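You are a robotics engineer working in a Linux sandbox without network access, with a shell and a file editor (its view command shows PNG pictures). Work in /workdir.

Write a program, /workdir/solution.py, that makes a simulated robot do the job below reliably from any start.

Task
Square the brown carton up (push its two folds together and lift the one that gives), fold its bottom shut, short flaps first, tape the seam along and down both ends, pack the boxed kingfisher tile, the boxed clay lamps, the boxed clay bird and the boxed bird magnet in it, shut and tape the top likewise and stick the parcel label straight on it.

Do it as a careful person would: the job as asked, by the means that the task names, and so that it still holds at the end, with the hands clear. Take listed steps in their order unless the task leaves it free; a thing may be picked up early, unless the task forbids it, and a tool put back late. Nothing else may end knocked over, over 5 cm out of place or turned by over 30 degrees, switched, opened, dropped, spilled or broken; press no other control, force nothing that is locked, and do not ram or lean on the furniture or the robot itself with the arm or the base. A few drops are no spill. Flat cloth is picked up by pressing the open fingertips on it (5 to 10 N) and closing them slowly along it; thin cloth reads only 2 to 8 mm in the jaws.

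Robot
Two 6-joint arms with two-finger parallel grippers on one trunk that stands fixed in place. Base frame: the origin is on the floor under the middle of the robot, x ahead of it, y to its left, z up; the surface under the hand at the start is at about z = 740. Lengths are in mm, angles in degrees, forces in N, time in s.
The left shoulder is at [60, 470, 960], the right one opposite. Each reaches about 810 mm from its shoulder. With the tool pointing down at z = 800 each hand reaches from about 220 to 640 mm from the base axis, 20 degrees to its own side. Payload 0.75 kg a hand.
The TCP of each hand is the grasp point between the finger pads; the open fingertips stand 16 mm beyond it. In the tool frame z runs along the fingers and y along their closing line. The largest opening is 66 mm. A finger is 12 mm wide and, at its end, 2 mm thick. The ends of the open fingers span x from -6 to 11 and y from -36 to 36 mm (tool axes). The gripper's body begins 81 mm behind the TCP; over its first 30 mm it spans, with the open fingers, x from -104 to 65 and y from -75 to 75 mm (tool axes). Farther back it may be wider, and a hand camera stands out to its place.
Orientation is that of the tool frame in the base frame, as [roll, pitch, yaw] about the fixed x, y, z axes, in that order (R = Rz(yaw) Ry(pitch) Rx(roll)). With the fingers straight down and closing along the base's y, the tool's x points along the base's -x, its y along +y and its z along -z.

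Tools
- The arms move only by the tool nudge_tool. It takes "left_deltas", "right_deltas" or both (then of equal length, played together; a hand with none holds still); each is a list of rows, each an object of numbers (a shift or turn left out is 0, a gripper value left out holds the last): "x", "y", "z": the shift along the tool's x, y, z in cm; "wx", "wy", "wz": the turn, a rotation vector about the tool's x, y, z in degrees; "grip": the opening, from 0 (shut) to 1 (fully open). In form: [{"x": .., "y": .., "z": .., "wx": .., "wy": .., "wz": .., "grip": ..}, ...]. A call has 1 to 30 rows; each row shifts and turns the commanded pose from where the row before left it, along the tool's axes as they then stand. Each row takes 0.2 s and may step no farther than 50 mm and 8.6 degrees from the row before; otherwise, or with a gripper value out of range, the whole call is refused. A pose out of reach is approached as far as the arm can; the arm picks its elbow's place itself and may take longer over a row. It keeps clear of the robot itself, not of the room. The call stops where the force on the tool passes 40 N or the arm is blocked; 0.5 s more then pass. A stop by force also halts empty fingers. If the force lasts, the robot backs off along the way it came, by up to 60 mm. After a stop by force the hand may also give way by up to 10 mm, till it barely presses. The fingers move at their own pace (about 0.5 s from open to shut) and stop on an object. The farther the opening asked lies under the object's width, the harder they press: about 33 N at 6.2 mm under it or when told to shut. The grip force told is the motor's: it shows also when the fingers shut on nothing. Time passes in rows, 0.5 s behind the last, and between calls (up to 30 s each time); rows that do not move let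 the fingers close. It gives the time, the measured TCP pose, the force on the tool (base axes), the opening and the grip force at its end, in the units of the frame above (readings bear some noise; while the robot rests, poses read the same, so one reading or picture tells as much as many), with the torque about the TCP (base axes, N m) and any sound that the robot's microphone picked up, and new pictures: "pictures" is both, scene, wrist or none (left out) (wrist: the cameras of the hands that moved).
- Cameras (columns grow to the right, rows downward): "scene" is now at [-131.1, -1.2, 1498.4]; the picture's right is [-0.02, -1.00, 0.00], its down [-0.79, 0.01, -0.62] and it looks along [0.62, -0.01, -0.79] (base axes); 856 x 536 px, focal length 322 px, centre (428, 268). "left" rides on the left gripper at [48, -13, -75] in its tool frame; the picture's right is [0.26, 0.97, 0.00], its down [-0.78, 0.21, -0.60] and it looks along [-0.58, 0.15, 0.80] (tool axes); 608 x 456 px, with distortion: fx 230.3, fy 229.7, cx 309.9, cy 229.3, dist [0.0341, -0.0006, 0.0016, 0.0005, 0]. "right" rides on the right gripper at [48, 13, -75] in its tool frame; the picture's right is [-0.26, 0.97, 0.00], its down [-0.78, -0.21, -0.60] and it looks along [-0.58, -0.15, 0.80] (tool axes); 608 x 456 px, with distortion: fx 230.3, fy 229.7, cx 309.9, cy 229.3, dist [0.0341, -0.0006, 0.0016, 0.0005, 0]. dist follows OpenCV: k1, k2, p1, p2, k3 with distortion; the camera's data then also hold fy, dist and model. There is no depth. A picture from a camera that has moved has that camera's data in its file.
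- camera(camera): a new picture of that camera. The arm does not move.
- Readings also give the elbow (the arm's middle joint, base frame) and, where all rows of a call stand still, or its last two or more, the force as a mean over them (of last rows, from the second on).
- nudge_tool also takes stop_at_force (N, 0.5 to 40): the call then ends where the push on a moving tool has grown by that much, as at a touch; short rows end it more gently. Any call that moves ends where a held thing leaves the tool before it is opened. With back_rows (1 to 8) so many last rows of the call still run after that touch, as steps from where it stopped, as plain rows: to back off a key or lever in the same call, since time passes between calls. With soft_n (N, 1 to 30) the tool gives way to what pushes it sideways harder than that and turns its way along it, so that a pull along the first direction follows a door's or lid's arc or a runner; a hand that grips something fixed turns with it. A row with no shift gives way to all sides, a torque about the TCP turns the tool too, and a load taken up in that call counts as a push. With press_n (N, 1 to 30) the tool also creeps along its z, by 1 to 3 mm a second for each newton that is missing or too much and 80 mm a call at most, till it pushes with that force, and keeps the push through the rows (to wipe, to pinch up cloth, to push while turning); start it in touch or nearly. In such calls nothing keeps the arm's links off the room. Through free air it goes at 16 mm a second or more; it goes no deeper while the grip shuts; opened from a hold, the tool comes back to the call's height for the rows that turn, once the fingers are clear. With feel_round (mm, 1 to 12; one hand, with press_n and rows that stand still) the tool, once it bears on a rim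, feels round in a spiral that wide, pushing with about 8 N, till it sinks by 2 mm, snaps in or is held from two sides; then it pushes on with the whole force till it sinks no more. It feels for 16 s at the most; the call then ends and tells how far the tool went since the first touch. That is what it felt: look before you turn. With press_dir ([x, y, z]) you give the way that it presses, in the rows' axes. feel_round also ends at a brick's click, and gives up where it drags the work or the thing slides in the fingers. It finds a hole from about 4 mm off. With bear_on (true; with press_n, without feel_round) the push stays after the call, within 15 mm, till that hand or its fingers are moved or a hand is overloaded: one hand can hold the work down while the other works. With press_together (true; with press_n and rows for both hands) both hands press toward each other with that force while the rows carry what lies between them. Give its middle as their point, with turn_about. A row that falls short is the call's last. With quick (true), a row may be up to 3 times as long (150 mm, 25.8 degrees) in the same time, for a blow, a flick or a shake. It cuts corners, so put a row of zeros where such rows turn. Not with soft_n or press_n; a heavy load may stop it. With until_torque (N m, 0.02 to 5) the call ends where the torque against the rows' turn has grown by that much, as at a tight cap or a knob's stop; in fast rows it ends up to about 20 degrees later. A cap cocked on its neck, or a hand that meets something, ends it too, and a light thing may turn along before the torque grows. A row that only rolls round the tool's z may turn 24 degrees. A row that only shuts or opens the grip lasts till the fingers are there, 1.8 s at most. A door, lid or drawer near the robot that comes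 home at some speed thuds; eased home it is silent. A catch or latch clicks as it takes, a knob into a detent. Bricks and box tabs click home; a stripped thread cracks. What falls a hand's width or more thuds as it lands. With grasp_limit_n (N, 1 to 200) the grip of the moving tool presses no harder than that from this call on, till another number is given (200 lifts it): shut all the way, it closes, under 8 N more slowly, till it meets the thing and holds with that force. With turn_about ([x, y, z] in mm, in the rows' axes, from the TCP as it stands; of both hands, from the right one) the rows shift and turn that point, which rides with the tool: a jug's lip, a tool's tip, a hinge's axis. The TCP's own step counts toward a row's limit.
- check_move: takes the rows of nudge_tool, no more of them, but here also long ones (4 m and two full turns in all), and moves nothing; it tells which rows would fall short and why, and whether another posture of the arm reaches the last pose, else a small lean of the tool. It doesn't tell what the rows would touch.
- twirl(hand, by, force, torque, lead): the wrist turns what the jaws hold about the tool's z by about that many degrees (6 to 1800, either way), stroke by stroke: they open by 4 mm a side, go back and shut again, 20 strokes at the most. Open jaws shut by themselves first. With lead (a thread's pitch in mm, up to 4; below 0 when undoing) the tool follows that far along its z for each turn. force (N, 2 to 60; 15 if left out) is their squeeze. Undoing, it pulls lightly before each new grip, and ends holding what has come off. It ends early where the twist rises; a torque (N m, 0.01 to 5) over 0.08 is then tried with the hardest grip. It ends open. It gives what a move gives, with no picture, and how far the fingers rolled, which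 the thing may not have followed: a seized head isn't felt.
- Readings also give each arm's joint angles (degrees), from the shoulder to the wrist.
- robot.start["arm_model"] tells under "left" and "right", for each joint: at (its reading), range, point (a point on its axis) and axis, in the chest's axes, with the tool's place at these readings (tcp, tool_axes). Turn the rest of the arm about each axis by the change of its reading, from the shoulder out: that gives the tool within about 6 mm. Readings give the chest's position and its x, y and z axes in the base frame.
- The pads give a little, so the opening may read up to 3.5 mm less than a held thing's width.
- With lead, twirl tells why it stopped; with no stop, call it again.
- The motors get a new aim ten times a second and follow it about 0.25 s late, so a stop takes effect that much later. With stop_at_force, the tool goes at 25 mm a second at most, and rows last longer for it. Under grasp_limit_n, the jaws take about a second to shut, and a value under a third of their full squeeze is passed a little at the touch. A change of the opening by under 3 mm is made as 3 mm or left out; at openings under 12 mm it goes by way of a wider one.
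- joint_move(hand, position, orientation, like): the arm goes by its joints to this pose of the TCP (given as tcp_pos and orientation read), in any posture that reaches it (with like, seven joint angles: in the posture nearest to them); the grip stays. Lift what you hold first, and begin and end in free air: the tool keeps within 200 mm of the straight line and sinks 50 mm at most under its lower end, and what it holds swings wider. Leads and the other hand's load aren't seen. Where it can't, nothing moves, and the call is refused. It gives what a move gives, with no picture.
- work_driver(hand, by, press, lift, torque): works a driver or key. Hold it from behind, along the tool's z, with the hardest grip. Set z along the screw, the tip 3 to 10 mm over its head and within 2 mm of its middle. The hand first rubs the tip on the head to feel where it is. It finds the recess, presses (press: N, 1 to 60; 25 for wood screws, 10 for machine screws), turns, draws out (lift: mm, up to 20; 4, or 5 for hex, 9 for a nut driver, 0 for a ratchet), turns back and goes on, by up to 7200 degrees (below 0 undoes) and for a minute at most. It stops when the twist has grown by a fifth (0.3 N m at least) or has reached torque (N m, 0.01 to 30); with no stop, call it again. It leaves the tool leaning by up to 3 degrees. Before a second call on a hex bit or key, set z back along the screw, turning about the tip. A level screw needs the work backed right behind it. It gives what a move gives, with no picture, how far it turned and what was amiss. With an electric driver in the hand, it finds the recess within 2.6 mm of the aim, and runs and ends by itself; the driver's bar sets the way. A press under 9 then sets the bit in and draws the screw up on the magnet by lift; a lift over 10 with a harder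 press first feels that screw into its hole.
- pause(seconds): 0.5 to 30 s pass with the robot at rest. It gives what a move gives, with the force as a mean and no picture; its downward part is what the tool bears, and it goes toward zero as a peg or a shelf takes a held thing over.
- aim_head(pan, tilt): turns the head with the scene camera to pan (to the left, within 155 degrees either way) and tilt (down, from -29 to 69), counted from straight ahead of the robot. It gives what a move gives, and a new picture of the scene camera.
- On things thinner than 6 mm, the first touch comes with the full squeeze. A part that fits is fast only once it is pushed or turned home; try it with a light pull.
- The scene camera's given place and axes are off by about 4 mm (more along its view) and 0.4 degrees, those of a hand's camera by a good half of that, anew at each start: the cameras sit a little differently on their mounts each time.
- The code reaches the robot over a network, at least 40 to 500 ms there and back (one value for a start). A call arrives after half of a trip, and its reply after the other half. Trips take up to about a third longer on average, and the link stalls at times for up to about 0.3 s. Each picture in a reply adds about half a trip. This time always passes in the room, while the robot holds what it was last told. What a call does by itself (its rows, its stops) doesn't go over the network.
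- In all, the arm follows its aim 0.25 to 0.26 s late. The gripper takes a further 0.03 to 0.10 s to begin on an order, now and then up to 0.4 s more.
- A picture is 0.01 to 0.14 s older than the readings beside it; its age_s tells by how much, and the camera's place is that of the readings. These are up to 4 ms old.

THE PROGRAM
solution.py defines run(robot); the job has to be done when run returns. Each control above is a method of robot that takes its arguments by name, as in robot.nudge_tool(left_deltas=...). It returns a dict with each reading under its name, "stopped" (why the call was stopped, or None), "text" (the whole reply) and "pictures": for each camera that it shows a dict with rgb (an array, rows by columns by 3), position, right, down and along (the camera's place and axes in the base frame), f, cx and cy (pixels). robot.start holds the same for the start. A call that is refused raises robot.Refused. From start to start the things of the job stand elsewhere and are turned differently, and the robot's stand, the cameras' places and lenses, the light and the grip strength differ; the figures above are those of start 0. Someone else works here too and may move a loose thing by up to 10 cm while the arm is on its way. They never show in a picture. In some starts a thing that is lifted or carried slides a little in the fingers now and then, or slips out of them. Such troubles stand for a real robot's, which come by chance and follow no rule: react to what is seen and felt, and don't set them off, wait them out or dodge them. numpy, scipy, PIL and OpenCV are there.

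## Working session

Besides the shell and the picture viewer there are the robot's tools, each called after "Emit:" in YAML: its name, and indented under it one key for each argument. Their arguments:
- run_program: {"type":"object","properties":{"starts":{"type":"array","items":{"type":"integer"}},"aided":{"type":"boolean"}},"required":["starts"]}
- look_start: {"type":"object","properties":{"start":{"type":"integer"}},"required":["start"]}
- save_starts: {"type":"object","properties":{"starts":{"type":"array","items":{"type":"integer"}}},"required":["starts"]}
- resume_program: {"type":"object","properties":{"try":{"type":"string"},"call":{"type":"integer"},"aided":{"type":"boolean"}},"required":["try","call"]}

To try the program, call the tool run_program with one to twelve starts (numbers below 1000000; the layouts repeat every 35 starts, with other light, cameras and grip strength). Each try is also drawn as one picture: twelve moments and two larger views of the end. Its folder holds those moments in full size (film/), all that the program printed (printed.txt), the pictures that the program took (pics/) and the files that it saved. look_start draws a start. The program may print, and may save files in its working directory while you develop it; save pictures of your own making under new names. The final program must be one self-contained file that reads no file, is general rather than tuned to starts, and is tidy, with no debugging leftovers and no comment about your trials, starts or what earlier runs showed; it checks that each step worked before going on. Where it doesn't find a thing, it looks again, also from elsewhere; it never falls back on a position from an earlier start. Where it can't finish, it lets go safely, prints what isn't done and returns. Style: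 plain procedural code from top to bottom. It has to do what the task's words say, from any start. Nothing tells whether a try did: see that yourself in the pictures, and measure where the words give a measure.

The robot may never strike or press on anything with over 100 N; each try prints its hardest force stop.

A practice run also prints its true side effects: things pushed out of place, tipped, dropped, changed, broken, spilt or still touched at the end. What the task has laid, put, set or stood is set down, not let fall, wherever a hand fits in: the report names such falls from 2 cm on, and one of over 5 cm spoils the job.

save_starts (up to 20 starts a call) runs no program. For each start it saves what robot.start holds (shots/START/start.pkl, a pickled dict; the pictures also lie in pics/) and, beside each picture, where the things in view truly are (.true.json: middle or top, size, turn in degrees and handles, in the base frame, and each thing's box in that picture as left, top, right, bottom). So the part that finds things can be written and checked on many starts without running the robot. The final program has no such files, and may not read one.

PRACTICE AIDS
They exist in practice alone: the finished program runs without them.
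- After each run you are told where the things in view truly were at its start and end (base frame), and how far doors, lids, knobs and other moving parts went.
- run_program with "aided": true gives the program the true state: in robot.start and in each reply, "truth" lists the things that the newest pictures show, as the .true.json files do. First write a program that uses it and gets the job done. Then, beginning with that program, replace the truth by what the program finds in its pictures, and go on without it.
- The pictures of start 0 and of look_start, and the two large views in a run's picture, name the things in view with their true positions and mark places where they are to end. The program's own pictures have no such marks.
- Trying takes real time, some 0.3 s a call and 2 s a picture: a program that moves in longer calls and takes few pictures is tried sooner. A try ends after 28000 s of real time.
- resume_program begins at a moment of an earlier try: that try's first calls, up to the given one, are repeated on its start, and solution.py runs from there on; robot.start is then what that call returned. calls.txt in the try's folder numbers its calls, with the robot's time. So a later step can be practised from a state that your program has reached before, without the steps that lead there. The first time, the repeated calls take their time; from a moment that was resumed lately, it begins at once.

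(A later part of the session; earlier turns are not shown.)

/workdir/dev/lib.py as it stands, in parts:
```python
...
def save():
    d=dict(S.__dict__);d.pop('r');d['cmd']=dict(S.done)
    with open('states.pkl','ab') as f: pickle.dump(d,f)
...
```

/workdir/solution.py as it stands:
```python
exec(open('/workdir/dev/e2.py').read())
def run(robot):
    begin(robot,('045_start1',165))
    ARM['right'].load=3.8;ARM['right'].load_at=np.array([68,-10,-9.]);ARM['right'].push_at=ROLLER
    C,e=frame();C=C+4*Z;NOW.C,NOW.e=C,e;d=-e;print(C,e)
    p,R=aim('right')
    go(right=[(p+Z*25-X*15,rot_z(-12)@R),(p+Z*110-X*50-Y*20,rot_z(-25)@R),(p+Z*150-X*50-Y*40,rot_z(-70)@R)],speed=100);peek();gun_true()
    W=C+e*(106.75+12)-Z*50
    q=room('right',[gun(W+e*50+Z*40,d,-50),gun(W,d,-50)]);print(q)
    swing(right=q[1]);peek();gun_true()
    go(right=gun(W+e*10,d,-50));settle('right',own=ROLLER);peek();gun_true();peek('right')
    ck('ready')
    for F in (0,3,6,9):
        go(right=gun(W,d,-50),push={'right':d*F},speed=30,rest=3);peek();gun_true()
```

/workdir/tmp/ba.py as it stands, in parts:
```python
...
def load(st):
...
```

```bash
cd /workdir && cat runs/010_start1/solution.py; echo ------; tail -30 runs/010_start1/printed.txt; echo -----; cat runs/040_start1/solution.py; echo ----; cat runs/040_start1/printed.txt | cut -c1-220; echo; echo ----; cat runs/048_start1/printed.txt | cut -c1-220
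```

```text
import sys; sys.path.insert(0,'/workdir/dev')
from lib import *
def gun():
    call('camera',camera='scene');t=S.T['blue tape gun'];print(S.n,'GUN',t['centre'],t['yaw'],t['tilt'],t['handles'],t['foot_top_z'],[x for n,x in S.T.items() if 'tape' in n and 'gun' not in n])
def run(robot):
    begin(robot)
    call('aim_head',pan=0,tilt=45)
    G=np.array([427,-245,772.]);RG=Rz(-2)
    g=G+RG@[-39,-17,0];R=tool(-Z,Rz(2.5)@RG[:,1])
    jmove(right=(g+Z*100,R),left=([430,160,850],tool([0,-.8,-1],X)),grip={'left':0},q=True)
    place(right=(g+Z*50,R),n=1,q=True)
    place(right=(g,R),v=60)
    grip('right',0)
    move(right=shift('right',Z*60),v=40,q=True)
    move(right=shift('right',Z*120),v=80,q=True)
    tip=np.array([-180.5,-33.5,-9])
    t=Rz(30)@X;d=Rz(120)@X
    Rg=Rv(-t*15)@tool(t,xdir=Z)
    P0=np.array([450,-90,764.])
    jmove(right=(P0+Z*70-Rg@tip,Rg))
    place(right=(P0+Z*30-Rg@tip,Rg),left=([430,160,785],tool([0,-.8,-1],X)),n=1)
    gun();look('right',False)
    move(left=shift('left',-Z*40),v=25,stop_at_force=6,q=True)
    move(left=shift('left',-Z*15),v=25)
    move(right=shift('right',-Z*60),v=25,stop_at_force=5)
    ck('touch')
    move(right=shift('right',-Z*12),v=25)
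    look('left',False)
    for i in range(5):
        r=move(right=shift('right',d*24),v=40);print(r['right_moment'],rv(meas('right')[1]@Rg.T))
    look('right',False);look('left',False);gun()
    ck('rolled')
    for i in range(2):
        move(right=shift('right',Z*35),v=40)
        look('left',False)
    look('right',False);gun()
------
  8 r placed [ 387.7 -259.   773.3] off [0.3 1.6 1.3] err [ 3.6 12.4 12. ] F [1.3 8.8 6.6] 
  9 r grip 21.6 32.9 
 13 r at [ 449.8  -75.6 1022. ] err [-0.8 -2.5  5. ] F [ 0.2 -0.1 -3. ] g 21.8 
 15 l placed [431.1 160.  785.7] off [1.1 0.  0.7] err [ 3.7 -0.2  3.2] F [ 2.1 -1.5  0.9] 
 15 r placed [450.4 -73.4 978.1] off [-0.2 -0.3  1.1] err [-0.9 -0.5  4.4] F [ 0.8 -0.7 -1.4] 
16 GUN [455.0, -103.0, 938.0] -60.0 90 [[436.0, -71.0, 1025.0]] [774.0, 1101.0] []
 19 l at [429.5 159.4 767. ] err [ 1.2 -0.9 14.9] F [-7.9  5.  15.1] g 0.0 
 20 r at [451.1 -74.1 953.6] err [0. 0. 0.] F [-0.4  0.2  3.7] g 21.8 the force on the tool changed by as much as was asked; the commanded pose now lies on the row's line, as far along as the tool got
== CK 20 touch t 38.0
 21 r at [450.2 -73.2 953.5] err [-0.9  0.9 11.9] F [-1.3 -1.6  5.3] g 21.8 
 23 r at [439.8 -55.1 953.7] err [ 0.7 -1.8 12.1] F [-1.1 -4.1  5.9] g 21.8 
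[0.0, -0.14, -0.02] [ 0.9 -1.1  0.1]
 24 r at [427.9 -34.3 954. ] err [ 0.8 -1.8 12.4] F [-0.5 -4.7  5.5] g 21.8 
[-0.02, -0.12, 0.0] [ 1.  -1.1 -0. ]
 25 r at [416.7 -13.2 954.2] err [ 1.6 -1.5 12.6] F [-1.9 -5.1  5.1] g 21.8 
[-0.05, -0.16, -0.02] [ 1.  -1.1 -0. ]
 26 r at [404.5   7.4 954.2] err [ 1.4 -1.6 12.6] F [-0.3 -5.4  5.3] g 21.8 
[-0.04, -0.14, 0.02] [ 0.9 -1.1 -0. ]
 27 r at [392.8  28.5 954.2] err [ 1.7 -1.3 12.6] F [-1.6 -6.   5. ] g 21.8 
[-0.11, -0.07, -0.03] [ 1.  -1.1  0.1]
30 GUN [397.0, -1.0, 914.0] -60.0 90 [[379.0, 32.0, 1001.0]] [750.0, 1077.0] []
== CK 30 rolled t 48.3
 31 r at [390.7  30.9 954.1] err [ -0.4   1.1 -22.5] F [ 2.3  5.4 -6.7] g 21.8 
 33 r at [389.6  30.9 980.5] err [ -1.5   1.1 -31.1] F [ 0.5  0.4 -7.9] g 21.8 
36 GUN [393.0, 1.0, 942.0] -71.0 87 [[377.0, 37.0, 1028.0]] [776.0, 1107.0] []
-----
exec(open('/workdir/dev/e1.py').read())
def run(robot):
    begin(robot,('039_start1',156))
    C,e=NOW.C,NOW.e;d=-e
    print(C,e)
    E=C+e*105
    go(right=gun(E+e*14+Z*22,d,-12),push={'right':0*Z},speed=30);peek();gun_true()
    go(right=gun(E-e*8+Z*22,d,-12),speed=30);peek();gun_true()
    go(right=gun(E-e*10+Z*15.5,d,-12),push={'right':-Z*6},speed=30);peek();gun_true();peek('left')
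    go(right=gun(C+e*50+Z*15.5,d,-12),push={'right':-Z*6+d*3},speed=40);peek();gun_true();peek('left')
    go(right=gun(C+e*15+Z*15.5,d,-12),speed=40);peek();gun_true();peek('left')
----
[383.5  19.  917. ] [ 0.2 -1.   0. ]
157 r tip [403.6 -94.8 937.3] miss [-1.7  3.2 -1.7] F [ 0.7  0.8 -6.3] g 21.8
158 LOOK s bB=90.1 bW=91.2 fB=90.3 lB=90 lW=88.8 rB=90 rW=88.8 C [307   7 866] yaw -80 tilt 90
   gun phi 39.4 w.v 20.9 |w| 95.0 roller [-155.6  -32.4  112. ] world [401.4 -95.4 935.2] tilt 90
159 r tip [401.3 -73.5 938.9] miss [ 0.1  2.9 -0.1] F [-2.2 -3.9 -6.3] g 21.8
160 LOOK s bB=90.2 bW=91.2 fB=90.3 lB=90 lW=88.8 rB=90 rW=88.8 C [307   7 866] yaw -80 tilt 90
   gun phi 39.9 w.v 21.2 |w| 95.0 roller [-154.7  -32.2  113.6] world [400.9 -73.8 936.4] tilt 90
161 r tip [403.8 -71.1 934.6] miss [3.  3.3 2.1] F [ 0.7 -0.3  6.3] g 21.6
162 LOOK s bB=90.3 bW=91.2 fB=90.3 lB=90 lW=88.8 rB=90 rW=88.8 C [307   7 866] yaw -80 tilt 90
   gun phi 39.0 w.v 20.0 |w| 95.0 roller [-156.6  -32.5  111.2] world [400.4 -71.7 932.1] tilt 90
163 LOOK l bB=90.3 bW=91.2 fB=90.3 lB=90 lW=88.8 rB=90 rW=88.8 C [307   7 866] yaw -80 tilt 90
164 r tip [388.2 -21.5 934.5] miss [-4.5  8.7  2. ] F [-1.8 -4.3  0.1] g 21.6
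165 LOOK s bB=90.3 bW=91.2 fB=90.3 lB=90 lW=88.8 rB=90 rW=88.8 C [307   7 866] yaw -80 tilt 90
   gun phi 38.9 w.v 19.7 |w| 95.0 roller [-156.2  -32.9  110.7] world [384.5 -21.8 932.9] tilt 90
166 LOOK l bB=90.3 bW=91.2 fB=90.3 lB=90 lW=88.8 rB=90 rW=88.8 C [307   7 866] yaw -80 tilt 90
167 r tip [381.8  12.5 934.9] miss [-4.4  8.2  2.4] F [-1.4 -4.7 -0.1] g 21.6
168 LOOK s bB=90.3 bW=91.2 fB=90.3 lB=90 lW=88.8 rB=90 rW=88.8 C [307   7 866] yaw -80 tilt 90
   gun phi 38.9 w.v 19.6 |w| 95.0 roller [-156.4  -32.6  111.1] world [378.4  11.9 932.8] tilt 90
169 LOOK l bB=90.3 bW=91.2 fB=90.3 lB=90 lW=88.8 rB=90 rW=88.8 C [307   7 866] yaw -80 tilt 90

----
[405.  47. 917.] [ 0.8 -0.6  0. ]
166 r tip [ 376.4 -407.   925.9] miss [-2.  -0.3 -2.2] F [ 5.3  0.4 -3.1] g 21.8
167 LOOK s bB=90.3 bW=91.4 fB=90.3 lB=90 lW=88.6 rB=90 rW=88.6 C [357 -13 866] yaw -37 tilt 90
   gun c [ 44.6 -14.1  16.9] hd [-31.3   3.3 -36.8] phi 35.3 twist 0.2
(np.float64(26.07997935538528), array([ 18.8,  43.9,  73.6, -55.5, -42.5,  97. ]))
169 r tip [540.2 -58.6 905.2] miss [ 1.2 -3.1 -1.8] F [-5.3 -3.1 -2.4] g 21.8
170 LOOK s bB=90.3 bW=91.4 fB=90.3 lB=90 lW=88.6 rB=90 rW=88.6 C [357 -13 866] yaw -37 tilt 90
   gun c [ 47.  -14.3  11.4] hd [-35.    3.6 -33. ] phi 28.5 twist 0.5
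171 r tip [509.5 -33.8 864.7] miss [ 2.3 -2.6 -2.3] F [ 1.2 -0.9 -2.3] g 21.8
172 r tip [508.2 -33.9 864.4] miss [ 0.9 -2.7 -2.6] F [-5.3 -5.5 -1.9] g 21.8
173 r tip [508.6 -33.4 864.8] miss [ 1.3 -2.2 -2.2] F [-4.5 -4.6 -2.2] g 21.8
174 r tip [508.3 -31.3 865.5] miss [ 1.  -0.1 -1.5] F [ 7.8  1.  -7.9] g 21.8
175 LOOK s bB=90.3 bW=91.4 fB=90.3 lB=90 lW=88.6 rB=90 rW=88.6 C [357 -13 866] yaw -37 tilt 90
   gun c [ 47.  -13.9  11. ] hd [-36.    4.2 -32. ] phi 27.4 twist 0.7
176 LOOK r bB=90.3 bW=91.4 fB=90.3 lB=90 lW=88.6 rB=90 rW=88.6 C [357 -13 866] yaw -37 tilt 90
== CK 176 ready t 306.0
177 r tip [505.5 -30.4 864.9] miss [ 6.2 -5.3 -2.1] F [ 9.6 -0.4 -6.7] g 21.8
178 LOOK s bB=90.3 bW=91.4 fB=90.3 lB=90 lW=88.6 rB=90 rW=88.6 C [357 -13 866] yaw -37 tilt 90
   gun c [ 47.1 -14.3  11.4] hd [-35.    4.5 -32.4] phi 28.1 twist 1.2
179 r tip [499.6 -25.8 864.4] miss [ 0.3 -0.7 -2.6] F [ 9.1 -0.7 -7.2] g 22.0
180 LOOK s bB=90.3 bW=91.4 fB=90.3 lB=90 lW=88.6 rB=90 rW=88.6 C [357 -13 866] yaw -37 tilt 90
   gun c [ 46.9 -15.   12.5] hd [-33.    5.1 -34. ] phi 30.2 twist 2.0
181 r tip [499.  -24.5 865.4] miss [-0.3  0.7 -1.6] F [10.1 -3.8 -6.6] g 22.0
182 LOOK s bB=90.3 bW=91.4 fB=90.3 lB=90 lW=88.6 rB=90 rW=88.6 C [357 -13 866] yaw -37 tilt 90
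   gun c [ 46.4 -15.3  12.7] hd [-32.9   5.5 -34.2] phi 30.7 twist 2.4
183 r tip [484.9 -10.7 867.2] miss [-14.4  14.4   0.2] F [ 8.1 -0.6 -6.5] g 22.4
184 LOOK s bB=90.3 bW=91.4 fB=90.3 lB=90 lW=88.5 rB=90 rW=88.5 C [357 -13 866] yaw -37 tilt 90
   gun c [ 45.8 -16.4  18.3] hd [-26.1   8.5 -39.5] phi 38.8 twist 4.8
```

View /workdir/start0/pics/000_scene.png

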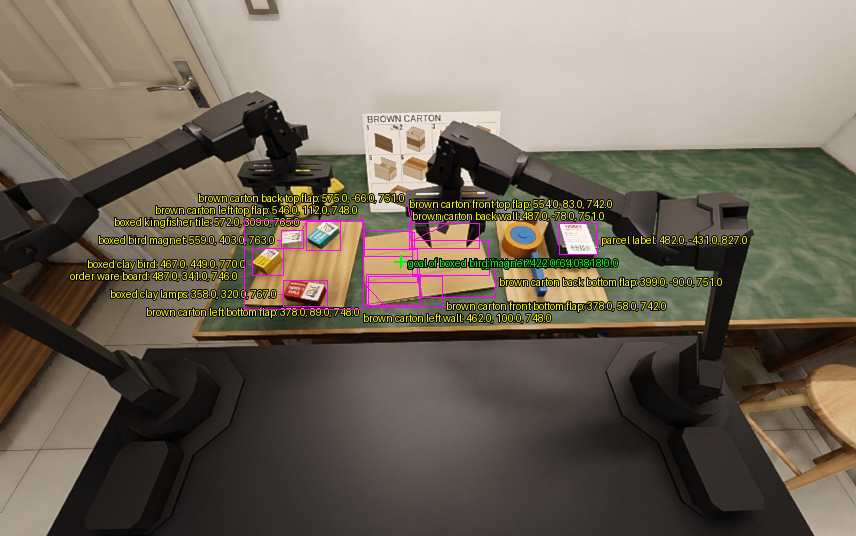

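```bash
cd /workdir && ls runs/048_start1 runs/048_start1/pics runs/040_start1/pics; cat shots/1/pics/000_scene.true.json | python3 -c "
import json,sys
for t in json.load(sys.stdin)['things']: print(t)"
```

```text
runs/040_start1/pics:
199_scene.json
199_scene.png
201_scene.json
201_scene.png
203_scene.json
203_scene.png
205_scene.json
205_scene.png
206_left.json
206_left.png
208_scene.json
208_scene.png
209_left.json
209_left.png
211_scene.json
211_scene.png
212_left.json
212_left.png

runs/048_start1:
calls.txt
film
film.png
pics
printed.txt
solution.py
states.pkl

runs/048_start1/pics:
209_scene.json
209_scene.png
211_scene.json
211_scene.png
214_scene.json
214_scene.png
219_scene.json
219_scene.png
220_right.json
220_right.png
222_scene.json
222_scene.png
224_scene.json
224_scene.png
226_scene.json
226_scene.png
228_scene.json
228_scene.png
{'name': 'brown carton', 'centre': [426.0, 110.0, 742.0], 'size': [210.0, 101.0, 4.0], 'yaw': -88.0, 'tilt': 0, 'foot_top_z': [740.0, 743.0]}
{'name': 'boxed kingfisher tile', 'centre': [507.0, 516.0, 765.0], 'size': [85.0, 54.0, 26.0], 'yaw': 157.0, 'tilt': 0, 'foot_top_z': [752.0, 778.0], 'box': [210, 231, 254, 267]}
{'name': 'brown carton inside', 'top': [382.0, 109.0, 818.0], 'size': [198.0, 138.0], 'yaw': -88.0}
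{'name': 'boxed clay lamps', 'centre': [310.0, 370.0, 767.0], 'size': [96.0, 50.0, 30.0], 'yaw': 96.0, 'tilt': 0, 'foot_top_z': [752.0, 782.0], 'box': [239, 304, 293, 332]}
{'name': 'boxed clay bird', 'centre': [347.0, 485.0, 770.0], 'size': [62.0, 42.0, 36.0], 'yaw': -3.0, 'tilt': 0, 'foot_top_z': [752.0, 788.0], 'box': [202, 284, 237, 318]}
{'name': 'boxed bird magnet', 'centre': [396.0, 339.0, 763.0], 'size': [58.0, 46.0, 22.0], 'yaw': 55.0, 'tilt': 0, 'foot_top_z': [752.0, 774.0], 'box': [275, 273, 309, 303]}
{'name': 'parcel label', 'centre': [429.0, -378.0, 827.0], 'size': [76.0, 114.0, 0.0], 'yaw': -92.0, 'tilt': 0, 'foot_top_z': [826.0, 828.0], 'box': [607, 251, 621, 275]}
{'name': 'brown carton back bottom flap', 'centre': [343.0, -43.0, 751.0], 'handles': [[315.0, -78.0, 751.0]], 'moves': 'turns', 'axis': [0.04, -1.0, 0.0], 'pivot': [382.0, -42.0, 751.0], 'now': 0.0, 'shut_open': [90.0, 0.0], 'box': [411, 301, 505, 332]}
{'name': 'brown carton back wall', 'centre': [432.0, -40.0, 751.0], 'moves': 'turns', 'axis': [-1.0, -0.04, 0.0], 'pivot': [436.0, -144.0, 749.0], 'now': 178.0, 'shut_open': [90.0, 0.0], 'box': [410, 267, 503, 303]}
{'name': 'brown carton front bottom flap', 'centre': [338.0, 107.0, 742.0], 'handles': [[307.0, 140.0, 742.0]], 'moves': 'turns', 'axis': [-0.04, 1.0, 0.0], 'pivot': [376.0, 108.0, 742.0], 'now': 0.0, 'shut_open': [90.0, 0.0], 'box': [342, 304, 436, 334]}
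{'name': 'brown carton left bottom flap', 'centre': [340.0, 137.0, 748.0], 'handles': [[311.0, 112.0, 749.0]], 'moves': 'turns', 'axis': [0.04, -1.0, 0.03], 'pivot': [378.0, 139.0, 748.0], 'now': 0.0, 'shut_open': [90.0, 0.0], 'box': [342, 300, 409, 330]}
{'name': 'brown carton left wall', 'centre': [425.0, 140.0, 748.0], 'moves': 'turns', 'axis': [-1.0, -0.04, 0.0], 'pivot': [428.0, 65.0, 749.0], 'now': 2.0, 'shut_open': [90.0, 0.0], 'box': [345, 268, 412, 302]}
{'name': 'brown carton back top flap', 'centre': [521.0, -36.0, 751.0], 'handles': [[551.0, -35.0, 751.0]], 'moves': 'turns', 'axis': [-0.04, 1.0, 0.0], 'pivot': [483.0, -38.0, 751.0], 'now': 0.0, 'shut_open': [90.0, 0.0], 'box': [413, 244, 497, 267]}
{'name': 'brown carton front top flap', 'centre': [515.0, 114.0, 742.0], 'handles': [[545.0, 115.0, 742.0]], 'moves': 'turns', 'axis': [0.04, -1.0, 0.0], 'pivot': [477.0, 112.0, 742.0], 'now': 0.0, 'shut_open': [90.0, 0.0], 'box': [411, 254, 414, 267]}
{'name': 'brown carton left top flap', 'centre': [510.0, 144.0, 748.0], 'handles': [[540.0, 145.0, 748.0]], 'moves': 'turns', 'axis': [-0.04, 1.0, -0.03], 'pivot': [472.0, 142.0, 748.0], 'now': 0.0, 'shut_open': [90.0, 0.0], 'box': [352, 245, 412, 269]}
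{'name': 'order ware board', 'centre': [430.0, 384.0, 746.0], 'size': [270.0, 320.0, 12.0], 'yaw': -88.0, 'tilt': 0, 'foot_top_z': [740.0, 752.0], 'box': [197, 230, 345, 340]}
```

View /workdir/runs/048_start1/film.png

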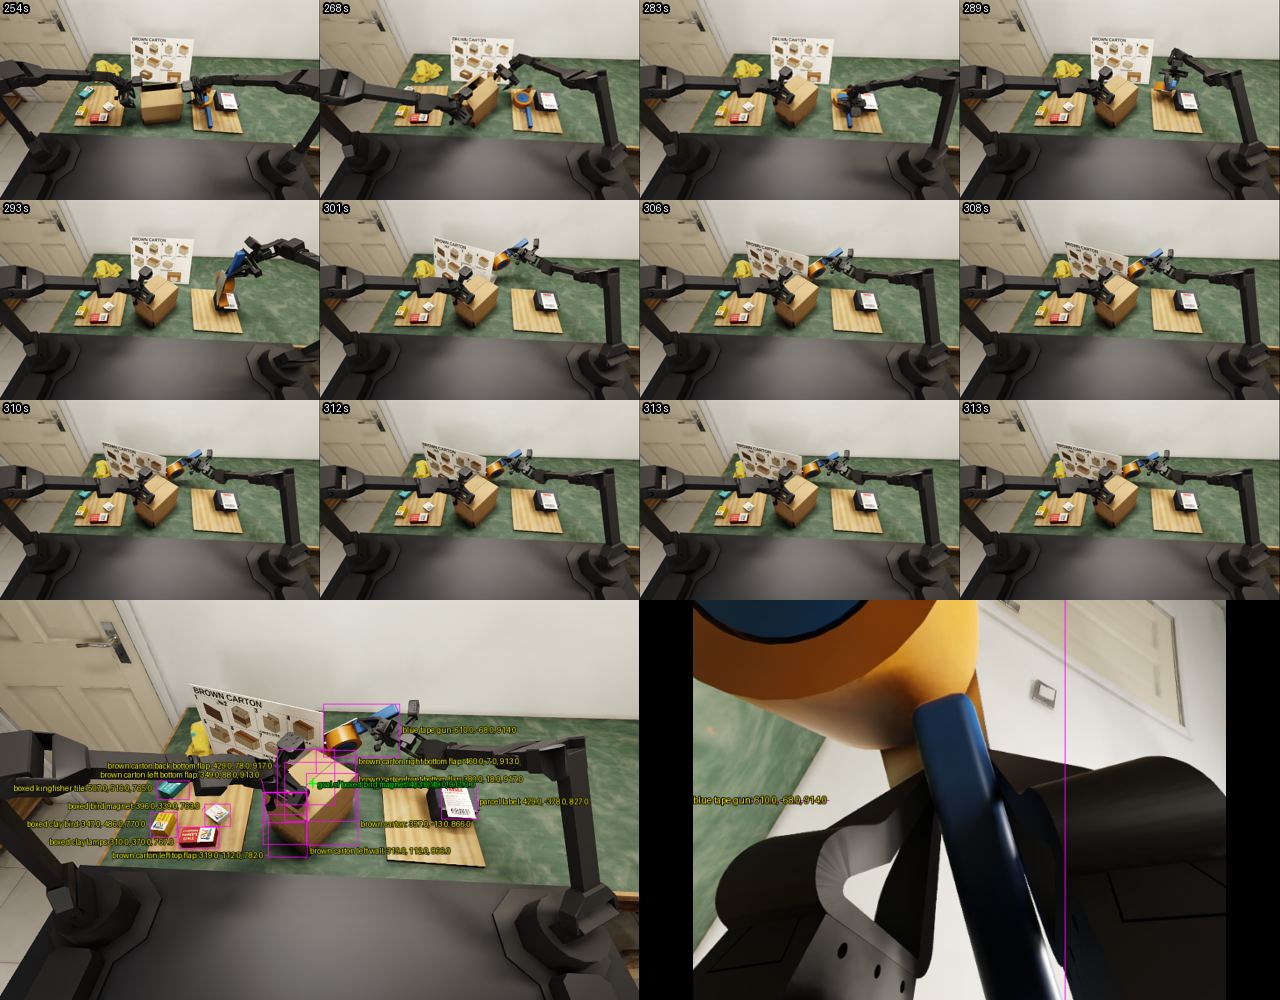

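View /workdir/runs/048_start1/pics/220_right.png

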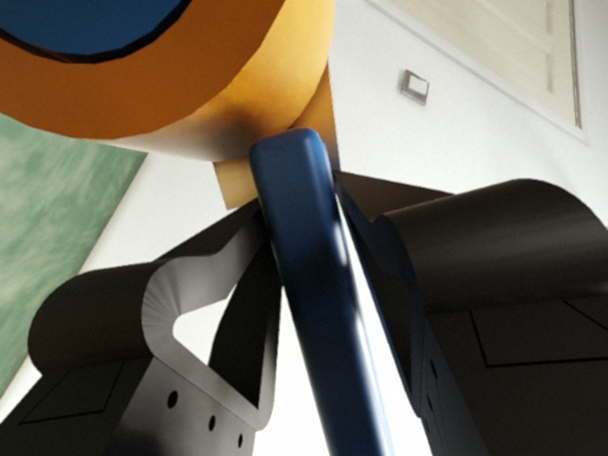

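```bash
cd /workdir && ls runs; for r in 005 006 007 008 009 010 025; do ls runs/${r}_start*/pics 2>/dev/null | grep png | tr '\n' ' '; echo; done; ls tmp
```

```text
003_start5
004_start5
005_start1
006_start1
007_start1
008_start1
009_start1
010_start1
011_start1
012_start1
013_start1
014_start1
015_start1
016_start1
017_start1
018_start1
019_start1
020_start1
021_start1
022_start1
023_start1
024_start1
025_start1
025_start7
026_start1
027_start1
028_start1
029_start1
030_start1
031_start1
032_start1
033_start1
034_start1
035_start1
036_start1
037_start1
038_start1
039_start1
040_start1
041_start1
042_start1
043_start1
044_start1
045_start1
046_start1
047_start1
048_start1
000_left.png 000_right.png 000_scene.png 001_scene.png 007_right.png 008_scene.png 011_right.png 012_scene.png 
000_left.png 000_right.png 000_scene.png 001_scene.png 008_scene.png 011_left.png 012_right.png 023_scene.png 029_scene.png 
000_left.png 000_right.png 000_scene.png 002_scene.png 010_scene.png 015_scene.png 020_scene.png 
000_left.png 000_right.png 000_scene.png 001_scene.png 008_right.png 011_right.png 014_right.png 015_scene.png 026_right.png 027_scene.png 038_right.png 039_left.png 050_right.png 051_left.png 052_scene.png 054_right.png 055_left.png 056_scene.png 
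000_left.png 000_right.png 000_scene.png 001_scene.png 013_scene.png 015_scene.png 020_scene.png 031_scene.png 033_scene.png 038_scene.png 049_scene.png 051_scene.png 056_scene.png 064_scene.png 066_scene.png 071_scene.png 082_scene.png 084_scene.png 088_scene.png 097_scene.png 099_scene.png 103_scene.png 112_scene.png 114_scene.png 118_scene.png 
000_left.png 000_right.png 000_scene.png 001_scene.png 020_scene.png 021_right.png 027_left.png 035_right.png 036_left.png 037_scene.png 039_left.png 041_left.png 042_right.png 043_scene.png 
000_left.png 000_right.png 000_scene.png 001_left.png 001_right.png 005_left.png 005_right.png 009_left.png 009_right.png 013_left.png 013_right.png 017_left.png 017_right.png 021_left.png 021_right.png 025_left.png 025_right.png 029_left.png 029_right.png 033_left.png 033_right.png 037_left.png 037_right.png 041_left.png 041_right.png 045_left.png 045_right.png 049_left.png 049_right.png 053_left.png 053_right.png 057_left.png 057_right.png 061_left.png 061_right.png 067_scene.png 068_scene.png 069_scene.png 000_left.png 000_right.png 000_scene.png 001_left.png 001_right.png 005_left.png 005_right.png 009_left.png 009_right.png 013_left.png 013_right.png 017_left.png 017_right.png 021_left.png 021_right.png 025_left.png 025_right.png 029_left.png 029_right.png 033_left.png 033_right.png 037_left.png 037_right.png 041_left.png 041_right.png 045_left.png 045_right.png 049_left.png 049_right.png 053_left.png 053_right.png 057_left.png 057_right.png 061_left.png 061_right.png 067_scene.png 068_scene.png 069_scene.png 
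a.png
b.png
ba.py
feas.py
fr.py
k.py
k2.py
kfit.py
m1.pkl
m7.pkl
match.py
s1.py
s2.py
s3.py
t.py
```

```bash
cd /workdir && python3 -c "
from PIL import Image
fs=['runs/005_start1/pics/007_right.png','runs/006_start1/pics/011_left.png','runs/008_start1/pics/039_left.png','runs/010_start1/pics/027_left.png','runs/010_start1/pics/041_left.png','runs/040_start1/pics/212_left.png']
W=Image.new('RGB',(608*3,456*2))
for i,f in enumerate(fs): W.paste(Image.open(f),(i%3*608,i//3*456))
W.save('tmp/a.png')"
```

```text
(no output)
```

View /workdir/tmp/a.png

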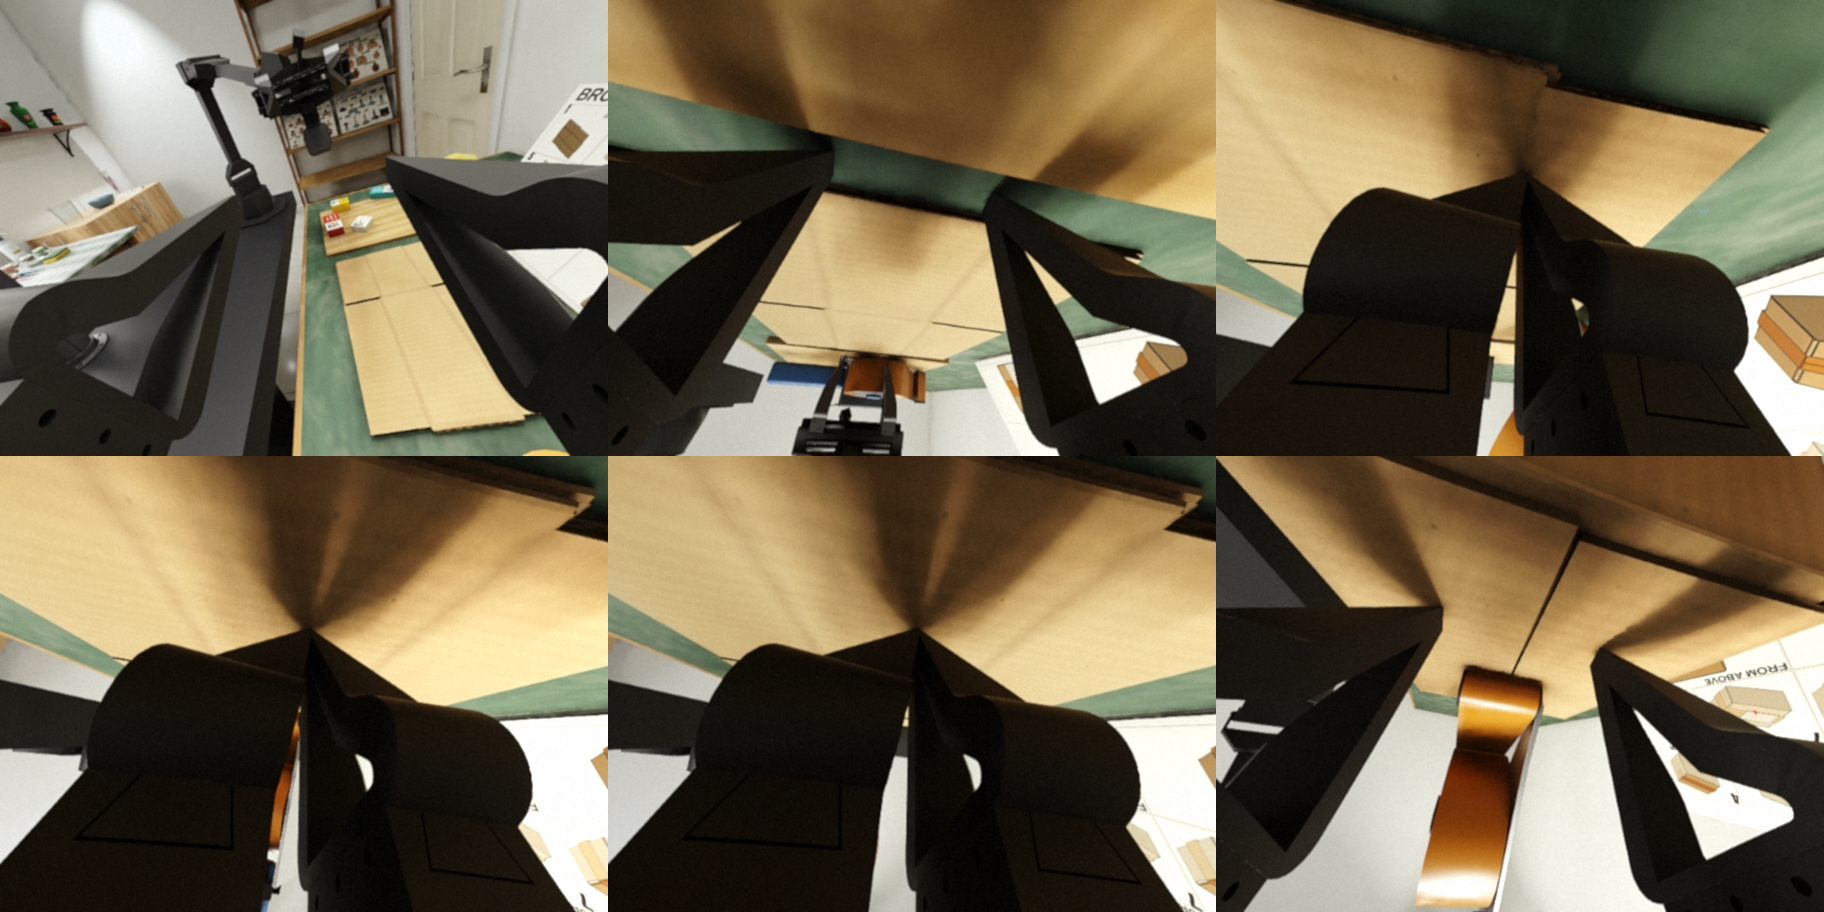

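```bash
cd /workdir && python3 -c "
from PIL import Image
fs=['runs/008_start1/pics/008_right.png','runs/008_start1/pics/011_right.png','runs/008_start1/pics/014_right.png','runs/008_start1/pics/026_right.png']
W=Image.new('RGB',(608*2,456*2))
for i,f in enumerate(fs): W.paste(Image.open(f),(i%2*608,i//2*456))
W.save('tmp/a.png')"; cat runs/008_start1/solution.py; cat runs/009_start1/solution.py; grep -v "^ *[0-9]* r at" runs/009_start1/printed.txt | cut -c1-200 | head -60
```

```text
import sys; sys.path.insert(0,'/workdir/dev')
from lib import *
def run(robot):
    begin(robot)
    call('aim_head',pan=0,tilt=45)
    G=np.array([427,-245,775.]);RG=Rz(-2)
    g=G+RG@[-52,-17,0];R=tool(-Z,RG[:,1])
    jmove(right=(g+Z*100,R),left=([470,180,850],tool([0,-.3,-1],X)),grip={'left':0})
    place(right=(g+Z*50,R))
    place(right=(g,R),v=60)
    look('right',False)
    grip('right',0)
    look('right',False)
    move(right=shift('right',Z*80),v=60)
    r=call('pause',seconds=1);print(r['right_contact_force'],r['right_moment'])
    look('right',False);look();print(S.T['blue tape gun'])
    move(right=shift('right',Z*120),v=100)
    ck('lifted')
    tip=np.array([-193.5,-33.5,-6])
    t=Rz(30)@X;d=Rz(120)@X
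    Rg=tool(t,xdir=Z)
    P0=np.array([470,-50,762.])
    jmove(right=(P0+Z*70-Rg@tip,Rg))
    place(right=(P0+Z*30-Rg@tip,Rg))
    r=call('pause',seconds=1);print(r['right_contact_force'],r['right_moment'])
    look('right',False);look();print(S.T['blue tape gun'])
    place(left=([470,180,785],tool([0,-.3,-1],X)))
    move(left=shift('left',-Z*40),v=25,stop_at_force=6)
    move(left=shift('left',-Z*9),v=25)
    move(right=shift('right',-Z*60),v=25,stop_at_force=5)
    ck('touch')
    move(right=shift('right',-Z*10),v=25)
    look('right',False);look('left',False)
    for i in range(8):
        r=move(right=shift('right',d*15),v=40);print(r['right_moment'],eul(meas('right')[1]))
    look('right',False);look('left',False);look();print(S.T['blue tape gun'])
    ck('rolled')
    move(right=shift('right',Z*50),v=40)
    look('right',False);look('left',False);look();print(S.T['blue tape gun'])
    print([t for t in S.T.values() if 'tape' in t['name']])
import sys; sys.path.insert(0,'/workdir/dev')
from lib import *
def run(robot):
    begin(robot)
    call('aim_head',pan=-10,tilt=45)
    G=np.array([427,-245,0.]);RG=Rz(-2)
    first=True
    for u,z,tl in [(-38,775,0),(-38,770,0),(-38,790,0),(-38,782,0),(-42,775,25),(-42,788,30),(-34,780,15)]:
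        g=G+RG@[u,-17,z];R=RG@Ry(-tl)@tool(-Z,Y)
        if first: jmove(right=(g+Z*100,R),q=True);first=False
        place(right=(g+Z*45,R),q=True,n=1)
        place(right=(g,R),v=60,q=True)
        call('nudge_tool',right_deltas=[{'grip':0},{},{}])
        p=S.cmd['right']
        move(right=shift('right',Z*55),v=40,q=True)
        call('camera',camera='scene');a=S.T['blue tape gun']['tilt']
        r=call('pause',seconds=3)
        call('camera',camera='scene');t=S.T['blue tape gun']
        print(u,z,tl,'w',r['right_grip_width'],r['right_finger_force'],'F',r['right_contact_force'],r['right_moment'],'tilt',a,t['tilt'],t['foot_top_z'],t['yaw'])
        move(right=p,v=40,q=True)
        call('nudge_tool',right_deltas=[{'grip':1},{},{}])
        move(right=shift('right',Z*60),q=True)
        call('camera',camera='scene');t=S.T['blue tape gun']
        G=np.array(t['centre'][:2]+[0]);RG=Rz(t['yaw'])
-38 775 0 w 22.0 33.1 F [0.5, -0.1, -6.5] [-0.03, 0.21, -0.01] tilt 3 3 [773.0, 848.0] -4.0
-38 770 0 w 22.0 32.8 F [1.6, 1.0, -6.8] [0.0, 0.19, 0.0] tilt 3 3 [775.0, 847.0] -7.0
-38 790 0 w 21.8 32.9 F [0.1, 1.0, -7.7] [0.1, 0.15, 0.06] tilt 11 11 [748.0, 868.0] -14.0
-38 782 0 w 21.8 33.5 F [2.0, 2.1, -7.6] [0.12, 0.07, 0.28] tilt 11 12 [750.0, 870.0] -16.0
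-42 775 25 w 21.8 32.8 F [2.5, 1.8, -6.9] [0.12, 0.13, 0.32] tilt 13 13 [750.0, 876.0] -16.0
-42 788 30 w 22.0 33.6 F [2.8, 2.0, -7.8] [0.25, 0.12, 0.44] tilt 12 12 [750.0, 872.0] -17.0
-34 780 15 w 22.4 32.4 F [4.2, 2.6, -7.0] [0.16, 0.03, 0.48] tilt 11 12 [750.0, 873.0] -17.0
```

View /workdir/tmp/a.png

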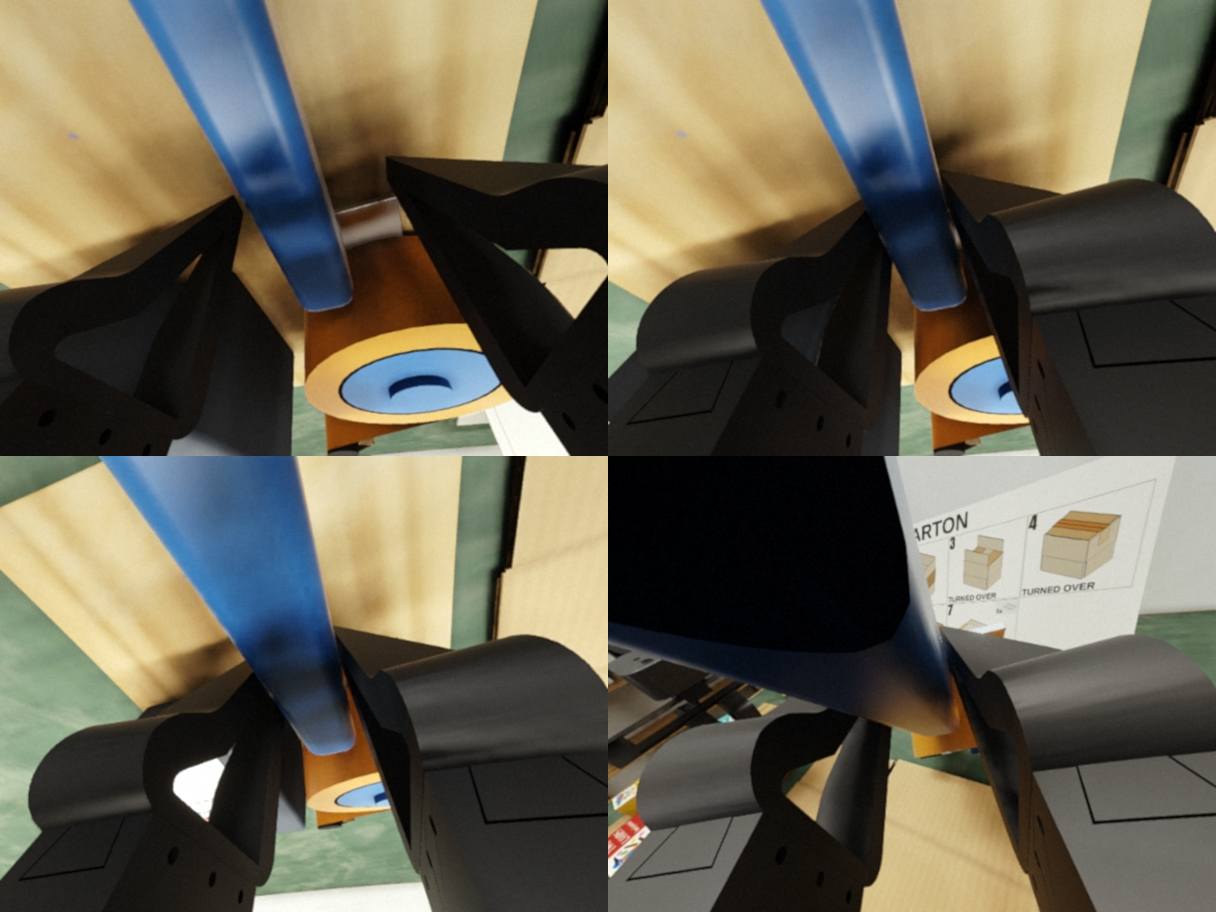

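```bash
cd /workdir && cat runs/045_start1/solution.py; cut -c1-200 runs/045_start1/printed.txt | tail -32; echo; for r in 037 038 039; do echo "--- $r"; cat runs/${r}_start1/solution.py | tail -28; done; grep -n "jaws\|phi" runs/037_start1/printed.txt runs/038_start1/printed.txt | cut -c1-200
```

```text
exec(open('/workdir/dev/e2.py').read())
def run(robot):
    begin(robot,('044_start1',136))
    C,e=frame();C=C-Z*43
    a0=azimuth(e);goal=np.array([380,10,C[2]])
    E=lambda s:rot_z(a0+(-38-a0)*s)@X
    def route(i,b):
        f=lambda C,e,out=0:clasp_poses(C,e,b,24,out)[i]
        return [f(C+Z*70,e,50),f(C,e,25),f(C,e)]+[f(C+(goal-C)*s+Z*4*(s<1),E(s)) for s in np.linspace(0,1,7)[1:]]+[f(goal,E(1),25),f(goal+Z*60,E(1),35)]
    L,R=route(0,0),route(1,-20)
    peek();print(centre())
    for k in range(3,9):
        ee=E((k-2)/6);go(L[k],R[k],speed=80,spin=25,push={'left':ee*7,'right':-ee*7});peek();print(centre())
    go(L[9],R[9],push={'left':0*Z,'right':0*Z},speed=60);peek()
    go(L[10],R[10])
    ck('yawed')
    C,e=frame();C=C+4*Z;NOW.C,NOW.e=C,e;d=-e
    c=np.array([427,-245,772.]);g,R=gun_hand(c,rot_z(-2))
    RL=lean(azimuth(d),35,0);L=C+d*55
    ARM['right'].push_at=np.zeros(3);ARM['left'].push_at=TIP
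    go(shifted('left',Z*80),shifted('right',-Y*100+Z*30))
    swing(at(L+Z*85,RL,TIP),(g+Z*110,R),grip={'right':42})
    go(at(L+Z*55,RL,TIP),(g+Z*55,R))
    go(at(L+Z*25,RL,TIP),(g,R),speed=40)
    go(at(L+Z*4,RL,TIP),speed=30,push={'left':-Z*12});peek()
    settle('right',own=np.zeros(3),within=1.5)
    jaws(right=0);peek('right');gun_true()
    ck('gripped')
    ARM['right'].load=2.5;ARM['right'].load_at=np.zeros(3)
    for part in ((.1,.2,.3,.4,.5),(.6,.7,.8,.9,1)):
        go(right=[gun_raised(c,-2,s,40) for s in part],speed=80,spin=25);peek();gun_true();print(joints('right'))
    ARM['right'].load=3.8;ARM['right'].load_at=np.array([68,-10,-9.])
    go(right=shifted('right',Z*90-X*30),speed=80);peek();gun_true();peek('right')
    ck('gun')
152 l tip [266.8  98.2 930.5] miss [-1.5  0.9  0.5] F [ 0.1  0.4 -2.8] g 65.8 | r tip [492.3 -77.4 927.9] miss [ 0.6 -0.2 -2.1] F [ 0.4  0.4 -2.6] g 65.8
== CK 152 yawed t 269.9
153 l tip [ 262.4  100.5 1006.2] miss [-1.6 -0.2 -1.3] F [-0.   0.1 -3.1] g 65.8 | r tip [ 497.3 -189.5  970.6] miss [-1.3 -1.6 -0.8] F [ 5.4  2.  -0.3] g 65.8
154 l tip [ 359.1   81.  1001.7] miss [-1.2  1.5 -0.3] F [-2.9  4.1 -1.2] g 65.8 | r tip [ 387.7 -260.9  880.9] miss [-0.7 -0.3 -1.1] F [ 4.3  2.3 -1. ] g 41.8
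155 l tip [359.9  80.2 973.4] miss [-0.5  0.8  1.4] F [ 0.8 -1.4  2.4] g 65.8 | r tip [ 389.  -259.9  826.7] miss [ 0.6  0.8 -0.3] F [0.4 0.2 1.5] g 41.8
156 l tip [360.5  79.1 948.1] miss [ 0.2 -0.3  6.1] F [-0.6 -0.7  7.2] g 66.0 | r tip [ 387.1 -261.   771.3] miss [-1.3 -0.3 -0.7] F [0.7 0.2 1.9] g 41.8
157 l tip [360.6  79.2 923.7] miss [ 0.3 -0.2  2.7] F [ 1.9 -2.5 12.2] g 64.9
158 LOOK s bB=89.7 bW=91.4 fB=89.7 lB=89.7 lW=88.6 rB=89.7 C [356 -13 867] yaw -37 tilt 90
159 r tip [ 389.2 -260.6  772.2] miss [0.8 0.1 0.2] F [-4.4 -3.   1.7] g 41.8
160 jaws {'right': (21.8, 32.9)}
161 LOOK r bB=90.1 bW=91.4 fB=90.1 lB=89.8 lW=88.6 rB=89.8 C [357 -13 867] yaw -37 tilt 90
   gun c [ 37.9 -16.9  -9. ] hd [-55.5  -0.2  -8.9] phi -0.1 twist -0.2
== CK 161 gripped t 282.6
162 r tip [ 409.7 -248.4  852.2] miss [-0.7 -1.  -1. ] F [-4.6 -2.1 -2.6] g 21.8
163 LOOK s bB=90.3 bW=91.4 fB=90.3 lB=90 lW=88.6 rB=90 C [357 -13 866] yaw -37 tilt 90
   gun c [ 36.7 -17.2  -7.7] hd [-56.2   0.7  -8. ] phi 0.2 twist 0.6
[  25.8   34.7   83.2   13.7   84.4 -150.9]
164 r tip [ 445.2 -246.3  911.5] miss [ 0.1 -0.7 -2.5] F [-8.3 -3.  -3.3] g 21.8
165 LOOK s bB=90.3 bW=91.4 fB=90.3 lB=90 lW=88.6 rB=90 C [357 -13 866] yaw -37 tilt 90
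   gun c [ 38.  -16.8  -5.6] hd [-55.8   1.2  -7.4] phi 1.1 twist 0.5
[  19.6   53.7   46.8   29.2  123.2 -141.7]
Traceback (most recent call last):
  File "solution.py", line 33, in run
    go(right=shifted('right',Z*90-X*30),speed=80);peek();gun_true();peek('right')
    ~~^^^^^^^^^^^^^^^^^^^^^^^^^^^^^^^^^^^^^^^^^^^
  File "/workdir/src/a_core.py", line 269, in go
    raise Failed("a pose is out of reach")
<run_path>.Failed: a pose is out of reach

--- 037
exec(open('/workdir/dev/e1.py').read())
def run(robot):
    begin(robot,('036_start1',131))
    C,e=frame();m=cross(Z,e);C=C+4*Z;NOW.C,NOW.e=C,e
    G=np.array([427,-245,772.]);RG=rot_z(-2)
    g=G+RG@[-42,-17,0];R=tool(-Z,y=RG[:,1])
    RL=lean(azimuth(-e),35,0);L=C-e*55
    ARM['right'].push_at=np.zeros(3)
    jaws(left=66,right=66)
    go(right=shifted('right',-Y*130))
    swing(at(L+Z*85,RL,TIP),(g+Z*90,R))
    go(at(L+Z*55,RL,TIP),(g+Z*25,R));settle('left',within=1.5);peek()
    go(at(L+Z*25,RL,TIP),(g,R),speed=40);peek()
    go(at(L+Z*7,RL,TIP),speed=30,push={'left':-Z*8});peek();peek('left')
    settle('right',own=np.zeros(3),within=1.5)
    jaws(right=0)
    ARM['right'].load=3.8;ARM['right'].load_at=np.array([-50,0,-9.]);ARM['right'].push_at=ROLLER
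    go(right=[shifted('right',Z*40),shifted('right',Z*180-Y*30)],speed=100)
    ck('gun')
    W=C+e*(108.5+12)-Z*48
    swing(right=gun(W+e*50+Z*20,-e,-5));print(joints('right'))
    go(right=gun(W+e*15,-e,-5));settle('right',own=ROLLER,within=1.5)
    peek();peek('left');peek('right')
    ck('ready')
--- 038
exec(open('/workdir/dev/e1.py').read())
def run(robot):
    begin(robot,('037_start1',148))
    NOW.Gt,NOW.roller=gun_true();ARM['right'].push_at=NOW.roller;ARM['right'].load_at=NOW.roller*.35
    C,e=NOW.C,NOW.e;d=-e
    go(left=shifted('left',-Z*4),push={'left':-Z*12})
    W=C+e*(108.5+12)-Z*50
    go(right=[gun(W+e*60,d,-30),gun(W+e*25,d,-60)]);settle('right',own=NOW.roller,within=1.5);print(joints('right'));peek();gun_true()
    go(right=gun(W,d,-60),speed=30);peek();gun_true()
    go(right=gun(W,d,-60),push={'right':d*4},rest=4);peek();gun_true()
    ck('wall')
    go(right=gun(W+Z*50,d,-55),speed=30);peek();gun_true()
    E=C+e*105+Z*0
    for a,l in((30,-45),(60,-30),(90,-15)):
        o=e*cos(a)+Z*sin(a)
        go(right=gun(E+o*15.5,d,l),push={'right':-o*5},speed=30,spin=20)
    peek();gun_true()
    go(right=gun(C+e*50+Z*15.5,d,-15),push={'right':-Z*8},speed=40);peek();gun_true();peek('left')
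    go(right=gun(C+e*0+Z*15.5,d,-15),speed=40);peek();gun_true();peek('left')
--- 039
exec(open('/workdir/dev/e1.py').read())
def run(robot):
    begin(robot,('037_start1',148))
    NOW.Gt,NOW.roller=gun_true();ARM['right'].push_at=NOW.roller;ARM['right'].load_at=NOW.roller*.35
    C,e=NOW.C,NOW.e;d=-e
    go(left=shifted('left',-Z*4),push={'left':-Z*12})
    W=C+e*(108.5+12)-Z*50
    go(right=[gun(W+e*50,d,-10),gun(W+e*15,d,-12)]);print(joints('right'))
    go(right=gun(W,d,-12),speed=30);peek();gun_true()
    go(right=gun(W,d,-12),push={'right':d*5},rest=4);peek();gun_true()
    ck('wall')
    go(right=gun(W+Z*50,d,-12),speed=30);peek();gun_true()
    E=C+e*105+Z*0
    for a in (30,60,90):
        o=e*cos(a)+Z*sin(a)
        go(right=gun(E+o*15.5,d,-12),push={'right':-o*5},speed=30,spin=20)
    peek();gun_true()
    go(right=gun(C+e*50+Z*15.5,d,-12),push={'right':-Z*8},speed=40);peek();gun_true();peek('left')
    go(right=gun(C+e*10+Z*15.5,d,-12),speed=40);peek();gun_true();peek('left')
runs/037_start1/printed.txt:1:132 jaws {'left': (65.8, 0.0), 'right': (65.8, 0.0)}
runs/037_start1/printed.txt:11:142 jaws {'right': (21.8, 33.1)}
runs/038_start1/printed.txt:1:   gun phi 39.3 w.v 19.9 |w| 95.3 roller [-152.6  -33.   112.4] world [527.4 -95.  898.3] tilt 129
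runs/038_start1/printed.txt:9:   gun phi 39.7 w.v 20.4 |w| 94.9 roller [-155.   -33.2  114.5] world [ 410.  -121.5  865.9] tilt 89
runs/038_start1/printed.txt:12:   gun phi 39.6 w.v 21.0 |w| 95.6 roller [-155.5  -32.5  114.3] world [406.2 -97.6 864.5] tilt 89
runs/038_start1/printed.txt:15:   gun phi 38.7 w.v 20.9 |w| 95.0 roller [-157.1  -32.6  111.7] world [404.1 -98.1 863.8] tilt 89
runs/038_start1/printed.txt:19:   gun phi 39.7 w.v 20.7 |w| 94.9 roller [-154.7  -33.   114. ] world [403.6 -97.2 912.1] tilt 89
```

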